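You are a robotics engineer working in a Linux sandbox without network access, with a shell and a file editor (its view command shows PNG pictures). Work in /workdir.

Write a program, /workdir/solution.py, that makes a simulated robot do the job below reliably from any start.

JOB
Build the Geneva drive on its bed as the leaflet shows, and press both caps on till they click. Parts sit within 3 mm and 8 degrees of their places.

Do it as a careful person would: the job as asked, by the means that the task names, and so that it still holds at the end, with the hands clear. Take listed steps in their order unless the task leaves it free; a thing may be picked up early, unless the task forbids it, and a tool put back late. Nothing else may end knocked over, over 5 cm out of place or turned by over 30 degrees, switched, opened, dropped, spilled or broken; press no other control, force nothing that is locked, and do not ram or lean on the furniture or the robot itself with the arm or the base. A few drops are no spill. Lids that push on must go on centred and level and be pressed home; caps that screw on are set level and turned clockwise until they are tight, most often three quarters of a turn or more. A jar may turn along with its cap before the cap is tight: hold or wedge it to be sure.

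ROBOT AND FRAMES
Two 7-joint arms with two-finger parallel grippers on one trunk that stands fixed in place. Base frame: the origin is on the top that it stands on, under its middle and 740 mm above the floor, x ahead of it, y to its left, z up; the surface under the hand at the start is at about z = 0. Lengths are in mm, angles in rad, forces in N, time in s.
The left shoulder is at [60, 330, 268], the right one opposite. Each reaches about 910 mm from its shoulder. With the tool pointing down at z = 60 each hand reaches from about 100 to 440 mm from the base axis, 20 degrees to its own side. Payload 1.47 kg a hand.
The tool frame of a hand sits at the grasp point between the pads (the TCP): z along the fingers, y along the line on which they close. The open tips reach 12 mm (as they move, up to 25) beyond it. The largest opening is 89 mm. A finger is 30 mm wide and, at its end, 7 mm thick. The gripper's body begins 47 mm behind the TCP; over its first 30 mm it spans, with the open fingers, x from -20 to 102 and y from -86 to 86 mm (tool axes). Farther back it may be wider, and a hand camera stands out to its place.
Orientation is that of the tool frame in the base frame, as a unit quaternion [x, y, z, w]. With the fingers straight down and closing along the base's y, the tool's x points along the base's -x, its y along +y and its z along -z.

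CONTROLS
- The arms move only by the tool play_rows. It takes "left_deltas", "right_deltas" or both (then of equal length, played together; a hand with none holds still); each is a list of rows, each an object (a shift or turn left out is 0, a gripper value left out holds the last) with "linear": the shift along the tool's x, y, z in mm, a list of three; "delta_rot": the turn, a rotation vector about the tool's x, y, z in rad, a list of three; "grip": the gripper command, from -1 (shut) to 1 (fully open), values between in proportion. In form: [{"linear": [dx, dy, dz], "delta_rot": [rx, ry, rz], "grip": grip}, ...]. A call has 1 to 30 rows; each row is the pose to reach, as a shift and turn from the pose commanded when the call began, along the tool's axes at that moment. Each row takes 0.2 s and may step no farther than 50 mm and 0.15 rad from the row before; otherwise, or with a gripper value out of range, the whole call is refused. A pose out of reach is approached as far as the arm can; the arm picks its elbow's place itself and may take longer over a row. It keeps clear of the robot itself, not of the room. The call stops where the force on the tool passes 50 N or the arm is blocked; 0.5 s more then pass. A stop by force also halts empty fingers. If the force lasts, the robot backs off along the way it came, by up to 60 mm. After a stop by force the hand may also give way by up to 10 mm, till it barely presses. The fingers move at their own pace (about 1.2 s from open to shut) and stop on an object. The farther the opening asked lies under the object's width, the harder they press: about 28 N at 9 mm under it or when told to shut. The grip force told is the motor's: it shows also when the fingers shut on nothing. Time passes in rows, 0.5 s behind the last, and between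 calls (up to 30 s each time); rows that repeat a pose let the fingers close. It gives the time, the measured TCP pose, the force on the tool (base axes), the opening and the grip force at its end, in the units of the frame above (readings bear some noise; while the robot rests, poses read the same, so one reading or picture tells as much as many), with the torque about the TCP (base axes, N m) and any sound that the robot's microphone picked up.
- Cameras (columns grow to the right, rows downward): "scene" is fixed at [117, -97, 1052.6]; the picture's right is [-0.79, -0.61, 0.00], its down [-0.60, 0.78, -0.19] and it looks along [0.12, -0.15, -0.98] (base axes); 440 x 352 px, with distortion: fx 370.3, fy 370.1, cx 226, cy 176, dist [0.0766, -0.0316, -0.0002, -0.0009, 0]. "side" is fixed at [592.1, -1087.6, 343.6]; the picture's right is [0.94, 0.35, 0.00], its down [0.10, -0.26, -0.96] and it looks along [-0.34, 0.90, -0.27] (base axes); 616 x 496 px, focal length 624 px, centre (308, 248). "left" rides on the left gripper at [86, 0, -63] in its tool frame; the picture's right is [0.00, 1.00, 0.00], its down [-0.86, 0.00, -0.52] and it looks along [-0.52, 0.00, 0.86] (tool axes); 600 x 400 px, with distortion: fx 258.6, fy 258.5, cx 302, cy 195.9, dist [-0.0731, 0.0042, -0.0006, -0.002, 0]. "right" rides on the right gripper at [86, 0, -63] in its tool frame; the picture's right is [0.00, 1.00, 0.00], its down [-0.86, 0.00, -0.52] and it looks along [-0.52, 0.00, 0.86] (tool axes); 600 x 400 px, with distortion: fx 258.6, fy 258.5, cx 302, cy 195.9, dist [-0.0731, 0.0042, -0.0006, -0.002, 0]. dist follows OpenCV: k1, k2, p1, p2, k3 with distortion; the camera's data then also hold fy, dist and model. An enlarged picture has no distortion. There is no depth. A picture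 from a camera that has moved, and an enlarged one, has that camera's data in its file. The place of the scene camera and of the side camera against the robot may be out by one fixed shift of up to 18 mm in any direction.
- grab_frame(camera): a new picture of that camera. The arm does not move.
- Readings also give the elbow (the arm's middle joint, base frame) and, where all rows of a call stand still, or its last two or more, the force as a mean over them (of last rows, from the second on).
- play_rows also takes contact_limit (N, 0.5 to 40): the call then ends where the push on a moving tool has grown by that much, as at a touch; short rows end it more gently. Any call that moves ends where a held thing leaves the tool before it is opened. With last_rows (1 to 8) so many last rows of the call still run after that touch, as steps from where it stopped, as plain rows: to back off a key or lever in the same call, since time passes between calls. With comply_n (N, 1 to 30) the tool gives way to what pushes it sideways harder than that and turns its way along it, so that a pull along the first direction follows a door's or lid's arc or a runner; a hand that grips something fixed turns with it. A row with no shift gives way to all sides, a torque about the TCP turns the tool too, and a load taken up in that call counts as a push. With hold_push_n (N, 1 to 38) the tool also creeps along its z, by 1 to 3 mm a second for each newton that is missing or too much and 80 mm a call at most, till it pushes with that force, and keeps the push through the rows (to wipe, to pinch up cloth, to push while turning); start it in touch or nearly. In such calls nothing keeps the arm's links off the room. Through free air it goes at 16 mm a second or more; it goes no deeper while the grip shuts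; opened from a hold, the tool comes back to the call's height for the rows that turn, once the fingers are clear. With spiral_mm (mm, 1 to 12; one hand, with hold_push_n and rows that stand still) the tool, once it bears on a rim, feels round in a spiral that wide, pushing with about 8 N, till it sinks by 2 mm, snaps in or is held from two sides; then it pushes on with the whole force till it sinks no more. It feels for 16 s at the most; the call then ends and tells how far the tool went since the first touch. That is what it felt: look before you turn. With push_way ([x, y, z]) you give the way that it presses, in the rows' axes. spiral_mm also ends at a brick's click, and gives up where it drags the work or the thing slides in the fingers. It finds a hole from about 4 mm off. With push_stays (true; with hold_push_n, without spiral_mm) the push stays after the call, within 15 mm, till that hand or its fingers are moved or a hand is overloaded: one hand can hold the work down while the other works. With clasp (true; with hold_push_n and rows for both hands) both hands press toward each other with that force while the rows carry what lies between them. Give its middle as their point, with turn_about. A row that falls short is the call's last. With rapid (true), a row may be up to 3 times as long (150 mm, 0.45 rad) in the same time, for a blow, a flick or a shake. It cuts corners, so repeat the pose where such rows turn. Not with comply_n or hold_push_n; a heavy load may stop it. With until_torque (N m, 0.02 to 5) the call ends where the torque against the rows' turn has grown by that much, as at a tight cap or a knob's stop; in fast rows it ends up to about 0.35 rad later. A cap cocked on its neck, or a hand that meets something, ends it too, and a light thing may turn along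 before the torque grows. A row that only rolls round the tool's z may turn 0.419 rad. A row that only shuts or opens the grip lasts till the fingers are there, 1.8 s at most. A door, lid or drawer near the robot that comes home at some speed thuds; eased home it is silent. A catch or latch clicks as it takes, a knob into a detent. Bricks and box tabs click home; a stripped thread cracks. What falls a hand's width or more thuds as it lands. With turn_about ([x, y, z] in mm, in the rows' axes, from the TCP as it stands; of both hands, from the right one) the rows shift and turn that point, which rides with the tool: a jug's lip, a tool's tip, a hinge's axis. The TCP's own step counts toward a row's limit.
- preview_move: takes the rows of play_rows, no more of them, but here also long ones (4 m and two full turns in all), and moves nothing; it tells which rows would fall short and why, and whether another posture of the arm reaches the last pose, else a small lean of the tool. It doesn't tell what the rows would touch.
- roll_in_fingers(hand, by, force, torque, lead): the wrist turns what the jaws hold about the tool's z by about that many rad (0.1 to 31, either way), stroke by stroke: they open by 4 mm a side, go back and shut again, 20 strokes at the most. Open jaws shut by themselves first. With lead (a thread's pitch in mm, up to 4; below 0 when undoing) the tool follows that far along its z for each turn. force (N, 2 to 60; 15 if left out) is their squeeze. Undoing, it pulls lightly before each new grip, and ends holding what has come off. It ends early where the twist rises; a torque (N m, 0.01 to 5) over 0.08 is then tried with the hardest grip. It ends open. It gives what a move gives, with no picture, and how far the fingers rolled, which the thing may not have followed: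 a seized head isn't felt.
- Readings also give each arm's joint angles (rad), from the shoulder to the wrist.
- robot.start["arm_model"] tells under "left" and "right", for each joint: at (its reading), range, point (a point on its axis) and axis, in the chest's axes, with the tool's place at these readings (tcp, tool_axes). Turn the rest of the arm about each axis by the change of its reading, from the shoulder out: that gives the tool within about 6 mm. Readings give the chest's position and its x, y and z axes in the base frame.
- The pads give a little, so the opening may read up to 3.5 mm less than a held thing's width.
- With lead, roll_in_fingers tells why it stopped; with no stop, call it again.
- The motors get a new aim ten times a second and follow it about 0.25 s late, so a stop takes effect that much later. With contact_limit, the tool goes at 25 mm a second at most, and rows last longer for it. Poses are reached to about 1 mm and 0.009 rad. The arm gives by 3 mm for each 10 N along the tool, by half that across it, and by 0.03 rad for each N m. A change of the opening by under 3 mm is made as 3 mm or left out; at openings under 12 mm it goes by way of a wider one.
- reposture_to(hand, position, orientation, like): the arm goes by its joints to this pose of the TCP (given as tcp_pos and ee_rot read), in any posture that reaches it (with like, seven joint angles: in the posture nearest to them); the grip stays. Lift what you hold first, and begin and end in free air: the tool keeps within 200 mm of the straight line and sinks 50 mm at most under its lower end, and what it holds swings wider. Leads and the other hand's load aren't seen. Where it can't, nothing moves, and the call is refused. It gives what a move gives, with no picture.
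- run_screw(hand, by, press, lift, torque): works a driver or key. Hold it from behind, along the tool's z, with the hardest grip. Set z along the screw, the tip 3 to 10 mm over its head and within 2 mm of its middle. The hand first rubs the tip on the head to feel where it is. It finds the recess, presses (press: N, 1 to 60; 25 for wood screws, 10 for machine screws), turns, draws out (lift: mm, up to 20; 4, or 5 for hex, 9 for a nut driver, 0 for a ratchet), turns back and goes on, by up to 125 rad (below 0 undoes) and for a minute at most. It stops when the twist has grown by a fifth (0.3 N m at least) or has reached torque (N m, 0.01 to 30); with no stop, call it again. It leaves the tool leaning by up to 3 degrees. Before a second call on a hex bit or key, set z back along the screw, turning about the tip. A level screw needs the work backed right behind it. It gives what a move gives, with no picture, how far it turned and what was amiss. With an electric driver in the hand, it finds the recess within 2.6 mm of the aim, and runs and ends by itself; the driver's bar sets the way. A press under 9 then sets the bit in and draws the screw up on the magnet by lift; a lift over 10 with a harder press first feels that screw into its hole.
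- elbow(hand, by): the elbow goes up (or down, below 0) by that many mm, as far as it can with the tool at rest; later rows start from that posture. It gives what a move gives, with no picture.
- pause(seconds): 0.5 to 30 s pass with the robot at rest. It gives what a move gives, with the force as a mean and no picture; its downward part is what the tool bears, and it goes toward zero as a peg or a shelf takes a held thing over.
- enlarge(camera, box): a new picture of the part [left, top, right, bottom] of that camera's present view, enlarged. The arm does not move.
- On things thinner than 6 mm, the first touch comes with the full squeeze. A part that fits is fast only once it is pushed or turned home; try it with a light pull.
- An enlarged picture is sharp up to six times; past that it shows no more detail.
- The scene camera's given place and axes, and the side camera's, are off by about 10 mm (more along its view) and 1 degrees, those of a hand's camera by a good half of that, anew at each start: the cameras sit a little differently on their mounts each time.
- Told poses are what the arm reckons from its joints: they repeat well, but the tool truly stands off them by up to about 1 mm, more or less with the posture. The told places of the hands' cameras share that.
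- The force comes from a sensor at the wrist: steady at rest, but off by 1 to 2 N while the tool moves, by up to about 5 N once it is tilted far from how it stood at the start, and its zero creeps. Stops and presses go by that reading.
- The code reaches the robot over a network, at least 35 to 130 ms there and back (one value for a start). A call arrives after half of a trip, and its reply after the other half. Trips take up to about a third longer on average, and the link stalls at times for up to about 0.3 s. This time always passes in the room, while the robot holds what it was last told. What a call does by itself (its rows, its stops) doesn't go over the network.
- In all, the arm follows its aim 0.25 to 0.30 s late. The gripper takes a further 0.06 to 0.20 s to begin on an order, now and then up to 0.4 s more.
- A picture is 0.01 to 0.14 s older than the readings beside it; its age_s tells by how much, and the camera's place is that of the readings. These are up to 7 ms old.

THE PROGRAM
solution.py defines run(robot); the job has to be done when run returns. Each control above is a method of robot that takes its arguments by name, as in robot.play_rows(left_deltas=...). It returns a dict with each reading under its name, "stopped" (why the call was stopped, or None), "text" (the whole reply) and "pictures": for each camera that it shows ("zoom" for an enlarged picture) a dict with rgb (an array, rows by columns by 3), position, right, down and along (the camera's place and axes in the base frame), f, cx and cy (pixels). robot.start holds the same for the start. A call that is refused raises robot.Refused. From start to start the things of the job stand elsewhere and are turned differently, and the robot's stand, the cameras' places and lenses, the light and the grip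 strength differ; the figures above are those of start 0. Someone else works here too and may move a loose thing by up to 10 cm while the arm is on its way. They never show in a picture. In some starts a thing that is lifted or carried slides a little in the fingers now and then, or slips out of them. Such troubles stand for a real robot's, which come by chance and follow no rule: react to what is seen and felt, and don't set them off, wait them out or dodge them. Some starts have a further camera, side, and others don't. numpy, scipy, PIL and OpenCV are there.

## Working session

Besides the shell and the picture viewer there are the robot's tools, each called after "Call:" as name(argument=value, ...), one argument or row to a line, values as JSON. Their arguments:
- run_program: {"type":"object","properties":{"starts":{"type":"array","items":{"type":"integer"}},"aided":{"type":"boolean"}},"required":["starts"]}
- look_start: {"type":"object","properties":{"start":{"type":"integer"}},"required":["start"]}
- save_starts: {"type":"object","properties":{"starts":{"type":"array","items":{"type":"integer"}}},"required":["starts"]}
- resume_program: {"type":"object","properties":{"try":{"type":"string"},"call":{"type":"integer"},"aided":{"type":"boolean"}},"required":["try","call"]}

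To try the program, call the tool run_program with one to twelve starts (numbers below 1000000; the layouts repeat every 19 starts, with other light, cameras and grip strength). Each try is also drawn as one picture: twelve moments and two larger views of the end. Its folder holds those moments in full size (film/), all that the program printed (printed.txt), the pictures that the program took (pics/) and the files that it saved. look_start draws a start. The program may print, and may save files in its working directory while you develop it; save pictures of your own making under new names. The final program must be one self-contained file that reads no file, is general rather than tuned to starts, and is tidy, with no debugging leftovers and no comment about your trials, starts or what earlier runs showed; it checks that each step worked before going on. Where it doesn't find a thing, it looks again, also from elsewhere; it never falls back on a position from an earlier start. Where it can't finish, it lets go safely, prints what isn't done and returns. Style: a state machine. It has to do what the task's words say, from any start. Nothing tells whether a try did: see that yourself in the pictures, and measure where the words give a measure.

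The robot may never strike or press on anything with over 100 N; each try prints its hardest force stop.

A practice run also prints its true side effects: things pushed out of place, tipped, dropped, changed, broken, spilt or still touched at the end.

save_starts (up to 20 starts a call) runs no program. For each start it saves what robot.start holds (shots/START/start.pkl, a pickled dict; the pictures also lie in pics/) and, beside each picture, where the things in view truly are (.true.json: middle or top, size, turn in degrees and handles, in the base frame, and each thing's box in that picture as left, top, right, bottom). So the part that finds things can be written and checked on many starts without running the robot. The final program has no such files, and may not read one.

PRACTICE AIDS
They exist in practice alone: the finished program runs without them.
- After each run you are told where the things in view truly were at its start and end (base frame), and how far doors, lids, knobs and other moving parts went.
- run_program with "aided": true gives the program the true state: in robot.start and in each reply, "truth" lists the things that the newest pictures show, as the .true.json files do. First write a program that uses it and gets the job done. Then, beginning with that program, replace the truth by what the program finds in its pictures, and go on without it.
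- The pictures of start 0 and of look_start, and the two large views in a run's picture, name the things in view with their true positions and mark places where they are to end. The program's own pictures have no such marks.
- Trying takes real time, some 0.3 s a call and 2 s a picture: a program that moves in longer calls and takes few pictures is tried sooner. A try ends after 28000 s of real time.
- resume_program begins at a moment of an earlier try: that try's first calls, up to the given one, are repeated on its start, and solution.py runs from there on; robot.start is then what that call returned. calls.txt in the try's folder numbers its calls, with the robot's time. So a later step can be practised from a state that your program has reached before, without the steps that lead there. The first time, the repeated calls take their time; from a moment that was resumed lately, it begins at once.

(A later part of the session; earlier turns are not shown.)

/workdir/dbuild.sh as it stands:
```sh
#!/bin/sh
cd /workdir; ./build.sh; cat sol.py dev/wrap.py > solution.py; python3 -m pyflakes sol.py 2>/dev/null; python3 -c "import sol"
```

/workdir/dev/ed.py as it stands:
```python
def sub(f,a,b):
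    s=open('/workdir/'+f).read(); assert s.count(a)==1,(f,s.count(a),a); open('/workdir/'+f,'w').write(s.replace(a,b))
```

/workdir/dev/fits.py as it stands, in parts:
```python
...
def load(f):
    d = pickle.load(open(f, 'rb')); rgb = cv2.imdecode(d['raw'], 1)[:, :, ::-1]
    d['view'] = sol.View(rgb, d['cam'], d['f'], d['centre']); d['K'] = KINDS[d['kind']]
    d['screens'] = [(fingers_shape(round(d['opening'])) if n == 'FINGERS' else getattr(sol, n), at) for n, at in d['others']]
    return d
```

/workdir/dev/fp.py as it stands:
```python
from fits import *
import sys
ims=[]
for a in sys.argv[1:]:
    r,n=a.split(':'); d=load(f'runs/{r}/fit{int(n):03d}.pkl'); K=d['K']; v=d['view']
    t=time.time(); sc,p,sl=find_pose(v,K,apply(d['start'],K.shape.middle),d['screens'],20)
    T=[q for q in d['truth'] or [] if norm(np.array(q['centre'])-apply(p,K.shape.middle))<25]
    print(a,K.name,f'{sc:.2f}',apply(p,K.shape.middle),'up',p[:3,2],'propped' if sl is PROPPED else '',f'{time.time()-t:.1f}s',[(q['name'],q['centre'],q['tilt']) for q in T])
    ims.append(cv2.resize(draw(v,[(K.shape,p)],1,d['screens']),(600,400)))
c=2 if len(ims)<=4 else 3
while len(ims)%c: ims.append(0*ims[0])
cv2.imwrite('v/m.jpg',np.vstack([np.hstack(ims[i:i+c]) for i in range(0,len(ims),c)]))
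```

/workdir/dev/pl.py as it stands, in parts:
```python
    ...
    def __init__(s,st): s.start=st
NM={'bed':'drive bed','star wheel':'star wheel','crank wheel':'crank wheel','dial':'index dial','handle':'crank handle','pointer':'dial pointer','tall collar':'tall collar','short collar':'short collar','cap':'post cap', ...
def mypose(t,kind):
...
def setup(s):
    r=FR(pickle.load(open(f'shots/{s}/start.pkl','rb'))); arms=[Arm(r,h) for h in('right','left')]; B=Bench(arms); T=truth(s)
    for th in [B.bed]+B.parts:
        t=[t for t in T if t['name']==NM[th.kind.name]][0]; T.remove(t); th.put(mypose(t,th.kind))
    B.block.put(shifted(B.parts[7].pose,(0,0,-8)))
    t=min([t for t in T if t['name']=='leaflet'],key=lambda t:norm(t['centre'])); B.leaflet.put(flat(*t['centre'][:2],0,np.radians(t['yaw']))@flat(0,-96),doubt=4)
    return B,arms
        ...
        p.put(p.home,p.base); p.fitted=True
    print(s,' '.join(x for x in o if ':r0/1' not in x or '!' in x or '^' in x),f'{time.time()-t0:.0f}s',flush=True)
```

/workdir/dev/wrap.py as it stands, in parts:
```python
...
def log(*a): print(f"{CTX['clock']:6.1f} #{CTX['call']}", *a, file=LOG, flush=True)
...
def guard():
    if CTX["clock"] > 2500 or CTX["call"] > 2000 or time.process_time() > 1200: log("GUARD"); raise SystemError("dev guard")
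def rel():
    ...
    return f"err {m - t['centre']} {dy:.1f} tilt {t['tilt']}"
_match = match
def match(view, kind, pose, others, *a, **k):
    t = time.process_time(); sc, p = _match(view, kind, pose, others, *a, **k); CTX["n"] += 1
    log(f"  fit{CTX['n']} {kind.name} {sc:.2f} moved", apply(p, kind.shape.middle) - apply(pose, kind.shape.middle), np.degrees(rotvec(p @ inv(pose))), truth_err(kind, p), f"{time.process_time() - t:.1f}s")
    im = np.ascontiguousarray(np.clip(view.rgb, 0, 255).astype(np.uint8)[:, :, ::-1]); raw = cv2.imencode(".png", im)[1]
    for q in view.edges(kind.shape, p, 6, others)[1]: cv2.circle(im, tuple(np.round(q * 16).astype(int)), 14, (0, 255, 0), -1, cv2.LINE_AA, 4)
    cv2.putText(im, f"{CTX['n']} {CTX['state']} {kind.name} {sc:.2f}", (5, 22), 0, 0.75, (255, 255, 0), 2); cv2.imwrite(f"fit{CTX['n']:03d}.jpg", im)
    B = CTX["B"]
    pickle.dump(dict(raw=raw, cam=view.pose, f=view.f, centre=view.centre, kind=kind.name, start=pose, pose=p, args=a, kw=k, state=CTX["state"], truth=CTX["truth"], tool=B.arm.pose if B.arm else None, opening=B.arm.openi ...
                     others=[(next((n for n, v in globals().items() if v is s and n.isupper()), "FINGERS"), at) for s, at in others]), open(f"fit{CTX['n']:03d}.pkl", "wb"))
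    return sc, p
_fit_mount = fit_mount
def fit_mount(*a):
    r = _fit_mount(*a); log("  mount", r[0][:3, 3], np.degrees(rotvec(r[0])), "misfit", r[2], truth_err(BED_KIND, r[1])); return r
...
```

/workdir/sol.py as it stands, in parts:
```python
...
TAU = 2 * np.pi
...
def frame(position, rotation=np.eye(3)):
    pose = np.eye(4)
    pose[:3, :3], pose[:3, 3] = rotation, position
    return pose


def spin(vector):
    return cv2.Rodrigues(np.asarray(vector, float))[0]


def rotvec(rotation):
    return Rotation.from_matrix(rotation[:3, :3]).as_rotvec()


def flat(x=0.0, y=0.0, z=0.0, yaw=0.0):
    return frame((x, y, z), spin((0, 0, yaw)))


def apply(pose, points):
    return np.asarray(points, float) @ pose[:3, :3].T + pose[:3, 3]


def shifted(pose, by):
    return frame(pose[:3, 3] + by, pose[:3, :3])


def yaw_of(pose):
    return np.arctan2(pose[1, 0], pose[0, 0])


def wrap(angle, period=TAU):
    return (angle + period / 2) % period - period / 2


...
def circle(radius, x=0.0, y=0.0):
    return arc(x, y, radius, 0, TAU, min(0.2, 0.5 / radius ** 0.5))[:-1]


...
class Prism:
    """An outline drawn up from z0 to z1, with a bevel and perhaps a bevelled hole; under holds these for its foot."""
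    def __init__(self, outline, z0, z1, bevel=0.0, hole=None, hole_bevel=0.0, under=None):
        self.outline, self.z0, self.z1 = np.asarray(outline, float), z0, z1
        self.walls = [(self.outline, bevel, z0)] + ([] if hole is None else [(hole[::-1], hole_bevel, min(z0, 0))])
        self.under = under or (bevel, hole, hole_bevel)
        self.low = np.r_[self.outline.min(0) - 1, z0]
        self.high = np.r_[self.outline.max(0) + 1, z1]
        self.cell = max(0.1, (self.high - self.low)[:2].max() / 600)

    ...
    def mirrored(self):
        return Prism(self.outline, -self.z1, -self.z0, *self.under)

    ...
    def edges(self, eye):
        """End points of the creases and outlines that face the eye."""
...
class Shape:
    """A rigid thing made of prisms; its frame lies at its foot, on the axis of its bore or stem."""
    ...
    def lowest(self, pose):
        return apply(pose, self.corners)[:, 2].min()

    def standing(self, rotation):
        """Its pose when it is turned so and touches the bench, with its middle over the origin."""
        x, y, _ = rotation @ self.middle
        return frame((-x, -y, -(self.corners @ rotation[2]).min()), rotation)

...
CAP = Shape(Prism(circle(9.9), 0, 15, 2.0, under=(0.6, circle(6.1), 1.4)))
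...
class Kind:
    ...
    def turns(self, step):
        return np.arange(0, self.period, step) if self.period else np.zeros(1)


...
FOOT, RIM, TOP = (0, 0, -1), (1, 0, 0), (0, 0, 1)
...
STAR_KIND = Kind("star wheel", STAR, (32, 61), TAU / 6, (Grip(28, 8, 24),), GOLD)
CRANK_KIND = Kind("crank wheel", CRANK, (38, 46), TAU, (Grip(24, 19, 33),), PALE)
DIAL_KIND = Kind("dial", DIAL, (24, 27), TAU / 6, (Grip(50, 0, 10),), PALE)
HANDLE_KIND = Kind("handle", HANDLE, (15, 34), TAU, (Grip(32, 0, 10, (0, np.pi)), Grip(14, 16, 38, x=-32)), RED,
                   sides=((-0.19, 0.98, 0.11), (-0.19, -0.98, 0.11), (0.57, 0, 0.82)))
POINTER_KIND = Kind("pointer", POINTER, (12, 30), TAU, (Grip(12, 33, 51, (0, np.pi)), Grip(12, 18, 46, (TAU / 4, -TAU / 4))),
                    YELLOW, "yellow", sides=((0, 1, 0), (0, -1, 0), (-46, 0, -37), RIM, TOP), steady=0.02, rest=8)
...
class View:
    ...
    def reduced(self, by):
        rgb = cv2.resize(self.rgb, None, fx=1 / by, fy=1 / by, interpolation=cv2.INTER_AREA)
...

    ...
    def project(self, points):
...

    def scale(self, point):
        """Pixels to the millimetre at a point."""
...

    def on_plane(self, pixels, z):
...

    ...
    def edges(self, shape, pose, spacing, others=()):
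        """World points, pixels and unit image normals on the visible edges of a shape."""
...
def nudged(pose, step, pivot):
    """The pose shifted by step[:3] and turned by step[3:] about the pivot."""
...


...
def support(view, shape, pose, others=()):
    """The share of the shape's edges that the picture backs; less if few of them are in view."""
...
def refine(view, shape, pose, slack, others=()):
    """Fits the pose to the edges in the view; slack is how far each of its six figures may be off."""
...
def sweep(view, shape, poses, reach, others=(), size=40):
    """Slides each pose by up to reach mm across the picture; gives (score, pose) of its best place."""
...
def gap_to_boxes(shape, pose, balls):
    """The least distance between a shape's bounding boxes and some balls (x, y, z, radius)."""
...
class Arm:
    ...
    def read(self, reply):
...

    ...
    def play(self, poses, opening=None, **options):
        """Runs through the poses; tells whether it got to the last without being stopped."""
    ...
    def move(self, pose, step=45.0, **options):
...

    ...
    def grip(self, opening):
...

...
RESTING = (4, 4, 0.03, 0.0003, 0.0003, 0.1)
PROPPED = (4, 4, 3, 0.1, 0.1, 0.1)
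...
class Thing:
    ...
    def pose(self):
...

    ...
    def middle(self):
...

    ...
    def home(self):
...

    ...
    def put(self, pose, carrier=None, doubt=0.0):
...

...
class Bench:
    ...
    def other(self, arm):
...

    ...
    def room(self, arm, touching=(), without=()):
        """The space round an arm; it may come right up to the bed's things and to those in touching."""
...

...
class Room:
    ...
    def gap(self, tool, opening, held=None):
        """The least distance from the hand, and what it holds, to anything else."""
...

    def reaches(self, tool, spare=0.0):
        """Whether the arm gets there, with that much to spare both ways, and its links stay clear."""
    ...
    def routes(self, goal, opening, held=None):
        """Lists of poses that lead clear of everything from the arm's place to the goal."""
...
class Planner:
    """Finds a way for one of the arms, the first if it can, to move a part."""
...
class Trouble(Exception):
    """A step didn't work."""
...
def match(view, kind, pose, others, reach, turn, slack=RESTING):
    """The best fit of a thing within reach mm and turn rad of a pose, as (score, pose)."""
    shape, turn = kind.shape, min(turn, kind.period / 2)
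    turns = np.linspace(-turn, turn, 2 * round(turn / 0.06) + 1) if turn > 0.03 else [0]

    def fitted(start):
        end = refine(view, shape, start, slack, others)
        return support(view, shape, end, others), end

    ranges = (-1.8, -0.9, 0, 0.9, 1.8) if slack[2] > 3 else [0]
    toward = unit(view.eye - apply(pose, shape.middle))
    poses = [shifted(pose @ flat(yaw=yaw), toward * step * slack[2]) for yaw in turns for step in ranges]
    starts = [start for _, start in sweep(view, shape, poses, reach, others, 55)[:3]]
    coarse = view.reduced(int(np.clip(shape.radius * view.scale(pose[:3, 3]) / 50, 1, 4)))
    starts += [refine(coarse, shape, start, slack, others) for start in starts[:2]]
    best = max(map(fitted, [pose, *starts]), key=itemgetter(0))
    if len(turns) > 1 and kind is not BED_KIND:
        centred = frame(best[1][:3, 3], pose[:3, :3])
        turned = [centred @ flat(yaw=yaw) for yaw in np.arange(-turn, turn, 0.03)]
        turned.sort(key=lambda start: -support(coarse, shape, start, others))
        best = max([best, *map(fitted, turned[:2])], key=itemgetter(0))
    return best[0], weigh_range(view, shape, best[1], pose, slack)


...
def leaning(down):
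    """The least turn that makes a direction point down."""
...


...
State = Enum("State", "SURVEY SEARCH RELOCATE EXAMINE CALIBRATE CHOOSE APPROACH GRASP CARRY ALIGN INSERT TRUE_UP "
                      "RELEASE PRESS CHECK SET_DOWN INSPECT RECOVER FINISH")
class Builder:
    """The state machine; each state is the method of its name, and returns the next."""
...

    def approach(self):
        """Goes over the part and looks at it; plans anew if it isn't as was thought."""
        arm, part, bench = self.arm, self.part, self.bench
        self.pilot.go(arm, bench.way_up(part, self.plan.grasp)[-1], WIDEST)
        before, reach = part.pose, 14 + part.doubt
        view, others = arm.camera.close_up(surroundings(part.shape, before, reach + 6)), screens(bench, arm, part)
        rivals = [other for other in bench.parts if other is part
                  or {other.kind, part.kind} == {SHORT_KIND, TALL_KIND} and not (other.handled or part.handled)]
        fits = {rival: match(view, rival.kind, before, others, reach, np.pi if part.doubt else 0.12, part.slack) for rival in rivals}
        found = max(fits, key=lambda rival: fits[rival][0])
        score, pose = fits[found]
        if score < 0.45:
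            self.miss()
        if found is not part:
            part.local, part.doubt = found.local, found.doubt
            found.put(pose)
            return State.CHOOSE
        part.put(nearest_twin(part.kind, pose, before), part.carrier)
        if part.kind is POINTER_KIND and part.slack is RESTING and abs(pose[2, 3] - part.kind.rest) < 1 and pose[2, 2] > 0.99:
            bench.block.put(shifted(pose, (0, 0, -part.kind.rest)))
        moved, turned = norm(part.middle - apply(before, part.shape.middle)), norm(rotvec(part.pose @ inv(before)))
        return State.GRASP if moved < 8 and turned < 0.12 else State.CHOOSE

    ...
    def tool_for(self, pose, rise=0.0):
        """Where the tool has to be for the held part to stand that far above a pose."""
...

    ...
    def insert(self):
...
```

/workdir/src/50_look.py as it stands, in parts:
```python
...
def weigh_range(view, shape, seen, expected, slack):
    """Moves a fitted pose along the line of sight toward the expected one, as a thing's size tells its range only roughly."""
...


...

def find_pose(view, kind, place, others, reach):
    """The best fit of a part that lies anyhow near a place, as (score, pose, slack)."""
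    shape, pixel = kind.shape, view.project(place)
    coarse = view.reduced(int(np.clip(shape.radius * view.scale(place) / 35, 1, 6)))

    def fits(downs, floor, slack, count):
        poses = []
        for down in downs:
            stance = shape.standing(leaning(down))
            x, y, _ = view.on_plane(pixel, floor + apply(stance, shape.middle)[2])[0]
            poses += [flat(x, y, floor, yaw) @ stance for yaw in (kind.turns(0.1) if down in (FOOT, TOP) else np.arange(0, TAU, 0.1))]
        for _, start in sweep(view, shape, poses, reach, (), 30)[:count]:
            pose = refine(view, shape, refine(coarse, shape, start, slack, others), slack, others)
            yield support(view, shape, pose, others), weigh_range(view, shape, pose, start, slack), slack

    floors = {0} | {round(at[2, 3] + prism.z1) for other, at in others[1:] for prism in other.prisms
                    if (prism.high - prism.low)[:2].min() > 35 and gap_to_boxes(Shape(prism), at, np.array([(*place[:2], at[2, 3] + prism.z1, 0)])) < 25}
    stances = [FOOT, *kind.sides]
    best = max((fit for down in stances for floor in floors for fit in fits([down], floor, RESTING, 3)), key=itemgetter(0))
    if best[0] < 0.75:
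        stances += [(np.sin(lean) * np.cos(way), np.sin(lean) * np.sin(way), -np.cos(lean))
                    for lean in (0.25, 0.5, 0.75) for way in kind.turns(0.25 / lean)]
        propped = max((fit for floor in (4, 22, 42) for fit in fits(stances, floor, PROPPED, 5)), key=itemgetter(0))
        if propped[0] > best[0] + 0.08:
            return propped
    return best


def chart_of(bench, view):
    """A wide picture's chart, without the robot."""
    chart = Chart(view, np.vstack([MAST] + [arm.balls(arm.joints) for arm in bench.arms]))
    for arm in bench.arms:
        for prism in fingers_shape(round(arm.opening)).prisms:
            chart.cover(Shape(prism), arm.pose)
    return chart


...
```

View /workdir/v/a.jpg

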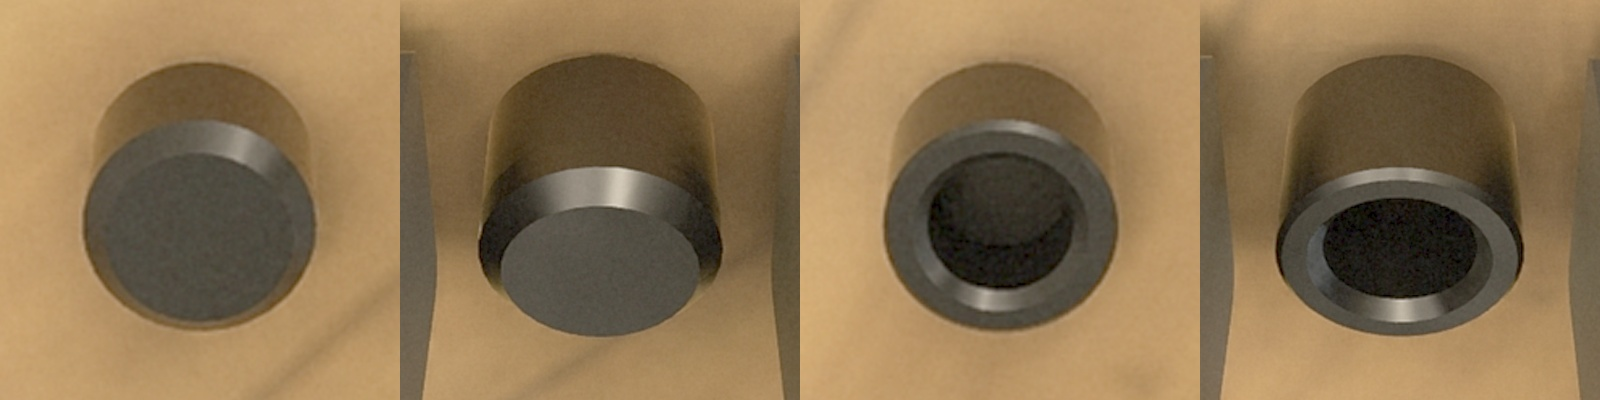

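```bash
cd /workdir; python3 - <<'E'
import sys; sys.path.insert(0,'dev')
from ed import sub
sub('src/10_shapes.py','''def yaw_of(pose):''','''def turned(pose, yaw):
    return frame(pose[:3, 3], spin((0, 0, yaw)) @ pose[:3, :3])


def yaw_of(pose):''')
sub('src/50_look.py','shifted(pose @ flat(yaw=yaw), toward','shifted(turned(pose, yaw), toward')
sub('src/50_look.py','''        turned = [centred @ flat(yaw=yaw) for yaw in np.arange(-turn, turn, 0.03)]
        turned.sort(key=lambda start: -support(coarse, shape, start, others))
        best = max([best, *map(fitted, turned[:2])], key=itemgetter(0))''','''        starts = [turned(centred, yaw) for yaw in np.arange(-turn, turn, 0.03)]
        starts.sort(key=lambda start: -support(coarse, shape, start, others))
        best = max([best, *map(fitted, starts[:2])], key=itemgetter(0))''')
sub('src/60_build.py','''        moved, turned = norm(part.middle - apply(before, part.shape.middle)), norm(rotvec(part.pose @ inv(before)))
        return State.GRASP if moved < 8 and turned < 0.12 else State.CHOOSE''','''        shift, turn = norm(part.middle - apply(before, part.shape.middle)), norm(rotvec(part.pose @ inv(before)))
        return State.GRASP if shift < 8 and turn < 0.12 else State.CHOOSE''')
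sub('src/10_shapes.py','''        self.walls = [(self.outline, bevel, z0)] + ([] if hole is None else [(hole[::-1], hole_bevel, min(z0, 0))])
        self.under = under or (bevel, hole, hole_bevel)
''','''        self.over = bevel, hole, hole_bevel
        self.under = under or self.over
        self.walls = [(self.outline, bevel, z0 + (under[0] if under else 0))]
        if hole is not None:
            self.walls.append((hole[::-1], hole_bevel, min(z0, 0)))
''')
sub('src/10_shapes.py','''-self.z0, *self.under)''','''-self.z0, *self.under, under=self.over)''')
E
./dbuild.sh
cat > dev/capt.py <<'E'
from fits import *
import sol
C0=Shape(Prism(circle(9.9), 0, 15, 2.0))
rows=[]
for f in sorted(glob.glob('runs/021_start*/fit*.pkl')):
    d=pickle.load(open(f,'rb'))
    if d['kind']!='cap' or d['state'] not in('approach','grasp'): continue
    d=load(f); v=d['view']; o=[]
    T=min([q for q in d['truth'] if q['name']=='post cap'],key=lambda q:norm(q['centre']-d['pose'][:3,3]))
    for sh,down in((C0,FOOT),(CAP,FOOT),(CAP,TOP)):
        p=flat(*d['pose'][:2,3])@sh.standing(leaning(down))
        for _ in range(2): p=refine(v,sh,p,RESTING,d['screens'])
        s=support(v,sh,p,d['screens']); n=len(v.edges(sh,p,4,d['screens'])[0])
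        o+=[s,n]+list(apply(p,sh.middle)[:2]-T['centre'][:2])
    print(f[10:],d['state'][:3],T['tilt'],np.array(o))
E
python3 dev/capt.py | head -60
```

```text
tart10/fit084.pkl app 0 [  0.84 179.    -0.45  -0.94   0.85 180.    -0.42  -1.01   0.46 305.    -0.12  -1.5 ]
tart10/fit085.pkl gra 0 [  0.66 291.    -0.19  -1.56   0.73 295.    -0.14  -1.67   0.43 476.     0.44  -2.59]
tart10/fit091.pkl app 0 [  0.83 181.     0.03  -0.54   0.83 180.     0.08  -0.59   0.43 304.     0.52  -1.  ]
tart10/fit092.pkl gra 0 [  0.61 287.     0.46  -0.63   0.69 291.     0.54  -0.71   0.45 469.     1.36  -1.54]
tart11/fit088.pkl app 0 [  0.71 176.    -0.05  -1.14   0.73 176.     0.01  -1.13   0.48 299.     0.62  -1.03]
tart11/fit089.pkl gra 0 [  0.61 291.     0.13  -1.3    0.68 287.     0.47  -1.21   0.43 464.     1.63  -0.9 ]
tart11/fit095.pkl app 0 [  0.74 178.    -0.14  -0.86   0.75 178.    -0.08  -0.82   0.46 300.     0.41  -0.5 ]
tart11/fit096.pkl gra 0 [  0.63 287.    -0.09  -0.92   0.73 288.     0.16  -0.8    0.42 464.     1.22  -0.23]
tart12/fit100.pkl app 0 [  0.77 186.     0.01   0.3    0.77 185.     0.11   0.27   0.5  311.     0.86  -0.01]
tart12/fit101.pkl gra 0 [  0.61 315.     0.47   0.19   0.73 316.     0.76   0.13   0.19 503.     1.26  -0.04]
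tart12/fit107.pkl app 0 [  0.77 188.     0.78  -0.28   0.77 187.     0.86  -0.34   0.48 314.     1.52  -0.79]
tart12/fit108.pkl gra 0 [  0.57 311.     0.17  -0.13   0.59 310.     0.54  -0.28   0.36 505.     1.65  -1.03]
tart13/fit091.pkl app 0 [  0.71 172.    -0.26  -0.46   0.69 170.    -0.18  -0.47   0.45 289.     0.31  -0.69]
tart13/fit092.pkl gra 0 [  0.63 277.    -0.7    0.01   0.63 270.    -0.4   -0.08   0.4  447.     0.66  -0.53]
tart13/fit098.pkl app 0 [  0.73 172.    -0.07  -0.45   0.72 171.    -0.01  -0.47   0.47 290.     0.49  -0.69]
tart13/fit099.pkl gra 0 [  0.63 275.    -0.44  -0.02   0.65 273.    -0.15  -0.13   0.43 451.     0.92  -0.55]
tart15/fit087.pkl app 0 [  0.8  168.    -0.76   0.15   0.8  167.    -0.73   0.16   0.4  293.    -0.39   0.22]
tart15/fit088.pkl gra 0 [  0.63 287.    -1.04  -0.44   0.62 285.    -0.92  -0.37   0.46 477.    -0.15  -0.  ]
tart15/fit099.pkl app 0 [  0.86 175.    -0.51  -1.75   0.85 174.    -0.48  -1.76   0.39 307.    -0.14  -1.84]
tart15/fit100.pkl gra 0 [  0.72 313.     0.15  -1.78   0.73 311.     0.26  -1.82   0.47 513.     1.    -2.03]
tart2/fit088.pkl app 0 [  0.8  166.    -0.72  -0.1    0.8  165.    -0.66  -0.11   0.45 282.    -0.14  -0.28]
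tart2/fit089.pkl gra 0 [  0.74 271.    -0.44  -0.2    0.8  269.    -0.28  -0.24   0.47 443.     0.71  -0.5 ]
tart2/fit095.pkl app 0 [  0.82 167.    -0.44  -0.54   0.82 166.    -0.39  -0.56   0.48 282.     0.12  -0.73]
tart2/fit096.pkl gra 0 [  0.74 271.    -0.17  -0.51   0.83 269.    -0.03  -0.56   0.48 444.     0.96  -0.85]
tart3/fit083.pkl app 0 [  0.82 182.    -0.4    0.05   0.81 181.    -0.35   0.09   0.41 309.     0.14   0.34]
tart3/fit084.pkl gra 0 [  0.6  304.    -0.54  -0.12   0.55 302.    -0.42   0.04   0.43 496.     0.69   0.66]
tart3/fit090.pkl app 0 [  0.8  184.    -0.52   0.72   0.8  183.    -0.47   0.68   0.42 311.    -0.02   0.35]
tart3/fit091.pkl gra 0 [  0.61 305.    -0.75   0.92   0.63 303.    -0.46   0.89   0.42 494.     0.49   0.26]
tart5/fit088.pkl app 0 [  0.89 164.     0.17  -0.41   0.88 163.     0.21  -0.25   0.54 268.     0.51   1.  ]
tart5/fit089.pkl gra 0 [  0.62 264.    -0.49  -0.85   0.78 266.    -0.3   -0.05   0.27 418.    -0.29   0.03]
tart5/fit095.pkl app 0 [  0.85 176.    -0.1   -0.61   0.85 174.    -0.04  -0.6    0.44 295.     0.57  -0.62]
tart5/fit096.pkl gra 0 [  0.73 276.    -0.33  -0.44   0.72 272.    -0.06  -0.43   0.42 441.     1.22  -0.49]
tart5/fit098.pkl app 180 [  0.76 174.    -0.49  -0.4    0.69 174.    -0.4   -0.42   0.67 293.     0.1   -0.59]
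tart5/fit099.pkl gra 180 [  0.46 277.    -1.77  -0.09   0.42 272.    -1.4   -0.2    0.73 442.     0.04  -0.59]
tart6/fit085.pkl app 0 [  0.81 177.     0.23  -0.86   0.81 175.     0.29  -0.86   0.45 299.     0.85  -0.89]
tart6/fit086.pkl gra 0 [  0.67 287.     1.    -0.62   0.8  285.     1.07  -0.64   0.4  465.     2.13  -0.67]
tart6/fit092.pkl app 0 [  0.76 176.    -0.04  -0.82   0.76 175.     0.07  -0.87   0.49 293.     0.79  -1.34]
tart6/fit093.pkl gra 0 [  0.72 279.     0.97  -0.92   0.8  276.     0.82  -0.85   0.27 447.     2.07  -1.58]
tart8/fit085.pkl app 0 [  0.82 182.    -0.55  -0.71   0.82 183.    -0.5   -0.67   0.41 313.    -0.04  -0.39]
tart8/fit086.pkl gra 0 [  0.58 309.    -1.2   -0.5    0.59 304.    -0.96  -0.23   0.4  502.     0.06   0.43]
tart8/fit097.pkl app 0 [  0.76 176.    -0.04  -1.26   0.76 177.     0.05  -1.28   0.43 299.     0.57  -1.42]
tart8/fit098.pkl gra 0 [  0.47 292.    -0.36  -0.97   0.49 290.    -0.13  -1.05   0.42 478.     1.    -1.52]
tart9/fit087.pkl app 0 [  0.81 177.     0.59  -0.74   0.8  176.     0.65  -0.74   0.4  305.     1.2   -0.74]
tart9/fit088.pkl gra 0 [  0.51 301.    -0.07  -0.69   0.5  302.     0.2   -0.68   0.42 495.     1.39  -0.76]
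tart9/fit094.pkl app 0 [  0.78 180.     0.53  -1.18   0.78 177.     0.58  -1.21   0.41 306.     1.11  -1.36]
tart9/fit095.pkl gra 0 [  0.49 303.    -0.13  -0.87   0.5  301.     0.11  -0.96   0.38 496.     1.23  -1.28]
```

```bash
cd /workdir; python3 - <<'E'
import sys; sys.path.insert(0,'dev')
from ed import sub
s=open('src/50_look.py').read()
a=s.index('def find_pose'); b=s.index('def chart_of')
s=s[:a]+'''def floors_at(place, others):
    """The heights of the broad tops near a place, on which a part may lie."""
    return {0} | {round(at[2, 3] + prism.z1) for other, at in others for prism in other.prisms
                  if (prism.high - prism.low)[:2].min() > 35
                  and gap_to_boxes(Shape(prism), at, np.array([(*place[:2], at[2, 3] + prism.z1, 0)])) < 25}


def find_pose(view, kind, place, others, reach):
    """The best fit of a part that lies anyhow near a place, as (score, pose, slack)."""
    shape, pixel = kind.shape, view.project(place)
    coarse = view.reduced(int(np.clip(shape.radius * view.scale(place) / 35, 1, 6)))

    def fits(downs, floor, slack, count):
        poses = []
        for down in downs:
            stance = shape.standing(leaning(down))
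            x, y, _ = view.on_plane(pixel, floor + apply(stance, shape.middle)[2])[0]
            poses += [flat(x, y, floor, yaw) @ stance for yaw in (kind.turns(0.1) if down in (FOOT, TOP) else np.arange(0, TAU, 0.1))]
        for _, start in sweep(view, shape, poses, reach, (), 30)[:count]:
            pose = refine(view, shape, refine(coarse, shape, start, slack, others), slack, others)
            yield support(view, shape, pose, others), weigh_range(view, shape, pose, start, slack), slack

    def evidence(fit):
        return (fit[0] - 0.4) * len(view.edges(shape, fit[1], 4, others)[0])

    stances = [FOOT, *kind.sides]
    best = max((fit for down in stances for floor in floors_at(place, others[1:]) for fit in fits([down], floor, RESTING, 3)), key=evidence)
    if best[0] < 0.75:
        stances += [(np.sin(lean) * np.cos(way), np.sin(lean) * np.sin(way), -np.cos(lean))
                    for lean in (0.25, 0.5, 0.75) for way in kind.turns(0.25 / lean)]
        propped = max((fit for floor in (4, 22, 42) for fit in fits(stances, floor, PROPPED, 5)), key=evidence)
        if propped[0] > best[0] + 0.08 and evidence(propped) > evidence(best):
            return propped
    return best


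'''+s[b:]
open('src/50_look.py','w').write(s)
sub('dev/wrap.py','''_fit_mount = fit_mount
''','''_find_pose = find_pose
def tr(kind): return [(q["centre"], q["tilt"]) for q in CTX["truth"] or [] if q["name"] == NM[kind.name]]
def find_pose(view, kind, place, others, reach):
    t = time.process_time(); sc, p, sl = _find_pose(view, kind, place, others, reach)
    keep(view, kind, flat(*place - kind.shape.middle), p, sc, others, (reach,), {})
    log(f"  POSE{CTX['n']} {kind.name} {sc:.2f}", "at", apply(p, kind.shape.middle), f"tilt {np.degrees(np.arccos(p[2, 2].clip(-1, 1))):.0f}", "propped" if sl is PROPPED else "", "true", tr(kind), f"{time.process_time() - t:.1f}s")
    return sc, p, sl
_suspect = suspect
def suspect(bench, view, part):
    r = _suspect(bench, view, part); log("  SUSPECT", part.kind.name, r, "true", tr(part.kind))
    pickle.dump(dict(rgb=np.clip(view.rgb, 0, 255).astype(np.uint8), cam=view.pose, f=view.f, centre=view.centre, truth=CTX["truth"], part=bench.parts.index(part), state=snapshot(bench)), open(f"wide{CTX['n']:03d}.pkl", "wb"))
    return r
def snapshot(bench):
    return dict(things=[(t.pose if t.known else None, t.doubt, t.fitted, t.handled, t.strayed, t.missed_at) for t in (bench.bed, bench.block, bench.leaflet, *bench.parts)], arms=[(a.pose, a.joints, a.opening) for a in bench.arms])
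_plan = Planner.plan
def plan(self):
    t = time.process_time(); r = _plan(self)
    if r is None or not r.final:
        log("  PLAN", None if r is None else f"stage pick tilt {np.degrees(np.arccos(-(self.part.pose @ r.grasp)[2, 2])):.0f} end tilt {np.degrees(np.arccos(-(r.goal @ r.grasp)[2, 2])):.0f} part {np.degrees(np.arccos(r.goal[2, 2].clip(-1, 1))):.0f}", f"{time.process_time() - t:.1f}s")
        pickle.dump(dict(part=self.bench.parts.index(self.part), state=snapshot(self.bench)), open(f"plan{CTX['call']:04d}.pkl", "wb"))
    return r
Planner.plan = plan
DROPS = 0
if DROPS:
    MOST_STEPS = 900
    _carry = Builder.carry; DONE = set()
    def carry(self):
        part, arm = self.part, self.arm
        rng = np.random.default_rng([int(abs(self.bench.bed.pose[0, 3]) * 100), self.bench.parts.index(part)])
        if part in DONE or rng.random() > DROPS: return _carry(self)
        DONE.add(part)
        goal = self.tool_for(self.goal(), self.bench.cruise + 10 - part.home[2, 3])
        way = next(self.bench.room(arm).routes(goal, arm.opening, part), [])
        share = rng.choice([0, rng.random()])
        arm.play(way[:int(len(way) * share)])
        big = part.kind in (STAR_KIND, CRANK_KIND, DIAL_KIND)
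        tilt = rng.uniform(0, 0.3 if big else 0.8); a = rng.uniform(0, TAU)
        to = nudged(arm.pose, np.r_[0, 0, 10, tilt * np.cos(a), tilt * np.sin(a), 0], part.middle)
        if self.bench.room(arm).gap(to, arm.opening + 10, part) > 3 and self.bench.room(arm).reaches(to): arm.move(to)
        arm.grip(arm.opening + 14); log("  DROP", part.kind.name, f"{share:.2f} {tilt:.2f}", part.middle)
        raise Trouble("dropped for a test")
    Builder.carry = carry
_fit_mount = fit_mount
''')
s=open('dev/wrap.py').read()
a=s.index('    im = np.ascontiguousarray(np.clip(view.rgb'); b=s.index('    return sc, p\n_find_pose')
body=s[a:b]
s=s[:a]+'    keep(view, kind, pose, p, sc, others, a, k)\n'+s[b:]
s=s.replace('_match = match\n','def keep(view, kind, pose, p, sc, others, a, k):\n    CTX["n"] += 1\n'+body+'_match = match\n')
s=s.replace('sc, p = _match(view, kind, pose, others, *a, **k); CTX["n"] += 1','sc, p = _match(view, kind, pose, others, *a, **k)').replace('''log(f"  fit{CTX['n']} {kind''','''log(f"  fit{CTX['n'] + 1} {kind''')
s=s.replace('CTX["clock"] > 2500 or CTX["call"] > 2000 or time.process_time() > 1200','CTX["clock"] > 3000 or CTX["call"] > 2500 or time.process_time() > 1500')
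open('dev/wrap.py','w').write(s)
E
./dbuild.sh; python3 dev/fp.py 021_start5:95 021_start5:96 021_start5:98 021_start5:99
cat > dev/upt.py <<'E'
from pl import *
for s in map(int,sys.argv[1:]):
  for k,down in [(3,RIM),(8,RIM),(8,TOP),(0,RIM),(1,RIM)]+[(7,d) for d in POINTER_KIND.sides]+[(7,FOOT)]+[(5,d) for d in HANDLE_KIND.sides]:
    o=[]
    for yaw in (0,1.5,3,4.5):
        B,arms=setup(s); p=B.parts[k]
        for q in B.parts[:k]: q.put(q.home,q.base); q.fitted=True
        at=p.middle[:2] if k!=7 else B.parts[4].last_place if 0 else np.array(setup(s)[0].parts[4].middle[:2])
        p.put(flat(*at,0,yaw)@p.shape.standing(leaning(down))); t0=time.time()
        pl=Planner(B,p,[B.main_arm,B.other(B.main_arm)]).plan()
        d=lambda c:np.degrees(np.arccos(np.clip(c,-1,1)))
        o.append('NONE' if pl is None else f"{pl.arm.side[0]}{'F' if pl.final else ''} {d(-(p.pose@pl.grasp)[2,2]):.0f}>{d(-(pl.goal@pl.grasp)[2,2]):.0f} p{d(pl.goal[2,2]):.0f} z{p.shape.lowest(pl.goal):.1f}"); o[-1]+=f' {time.time()-t0:.0f}s'
    print(s,p.kind.name,down,' | '.join(o),flush=True)
E
timeout 550 python3 dev/upt.py 0
```

```text
021_start5:95 cap 0.85 [ 528.95 -363.6     7.5 ] up [0. 0. 1.]  0.2s [('post cap', [529.0, -363.0, 8.0], 0)]
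021_start5:96 cap 0.83 [ 530.89 -363.5     9.43] up [-0.  0.  1.] propped 1.5s [('post cap', [529.0, -363.0, 8.0], 0)]
021_start5:98 cap 0.67 [ 479.08 -369.59    7.5 ] up [-0.  0. -1.]  1.8s [('post cap', [479.0, -369.0, 8.0], 180)]
021_start5:99 cap 0.71 [ 478.7  -369.49    7.5 ] up [-0.  0. -1.]  2.3s [('post cap', [479.0, -369.0, 8.0], 180)]
0 roller (1, 0, 0) r 0>63 p27 z1.3 0s | r 0>63 p27 z1.3 0s | r 0>63 p27 z1.3 0s | r 0>63 p27 z1.3 1s
0 cap (1, 0, 0) r 0>63 p27 z0.0 1s | r 0>63 p27 z0.0 1s | l 7>63 p20 z0.0 0s | r 0>63 p27 z0.0 1s
0 cap (0, 0, 1) r 7>63 p110 z0.0 1s | r 7>63 p110 z0.0 2s | r 7>63 p110 z0.0 2s | r 7>63 p110 z0.2 2s
0 short collar (1, 0, 0) r 0>63 p27 z0.0 1s | r 0>63 p27 z2.2 1s | r 0>63 p27 z0.0 0s | l 7>63 p20 z1.1 1s
0 tall collar (1, 0, 0) r 0>63 p27 z0.0 1s | r 0>63 p27 z0.0 1s | r 0>63 p27 z0.0 1s | r 0>63 p27 z0.0 1s
0 pointer (0, 1, 0) r 29>61 p0 z0.0 1s | NONE 0s | r 29>61 p0 z0.0 1s | r 29>61 p0 z0.0 1s
0 pointer (0, -1, 0) r 29>61 p0 z0.0 1s | r 29>61 p0 z0.0 1s | r 29>61 p0 z0.0 1s | NONE 0s
0 pointer (-46, 0, -37) rF 30>21 p0 z15.0 0s | rF 51>0 p0 z15.0 0s | rF 20>32 p0 z15.0 0s | rF 51>0 p0 z15.0 0s
0 pointer (1, 0, 0) r 17>63 p10 z0.0 1s | r 29>61 p0 z0.0 1s | NONE 0s | r 29>61 p0 z0.0 1s
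0 pointer (0, 0, 1) r 29>63 p88 z2.0 1s | r 29>63 p88 z0.0 1s | r 29>63 p88 z2.0 1s | r 29>63 p88 z0.0 1s
0 pointer (0, 0, -1) rF 0>0 p0 z15.0 0s | rF 0>0 p0 z15.0 0s | rF 0>0 p0 z15.0 0s | rF 0>0 p0 z15.0 0s
0 handle (-0.19, 0.98, 0.11) NONE 0s | NONE 0s | NONE 0s | NONE 0s
0 handle (-0.19, -0.98, 0.11) NONE 0s | NONE 0s | l 8>63 p26 z0.0 0s | NONE 0s
0 handle (0.57, 0, 0.82) r 29>63 p54 z0.0 1s | r 29>63 p54 z1.2 1s | NONE 1s | NONE 1s
```

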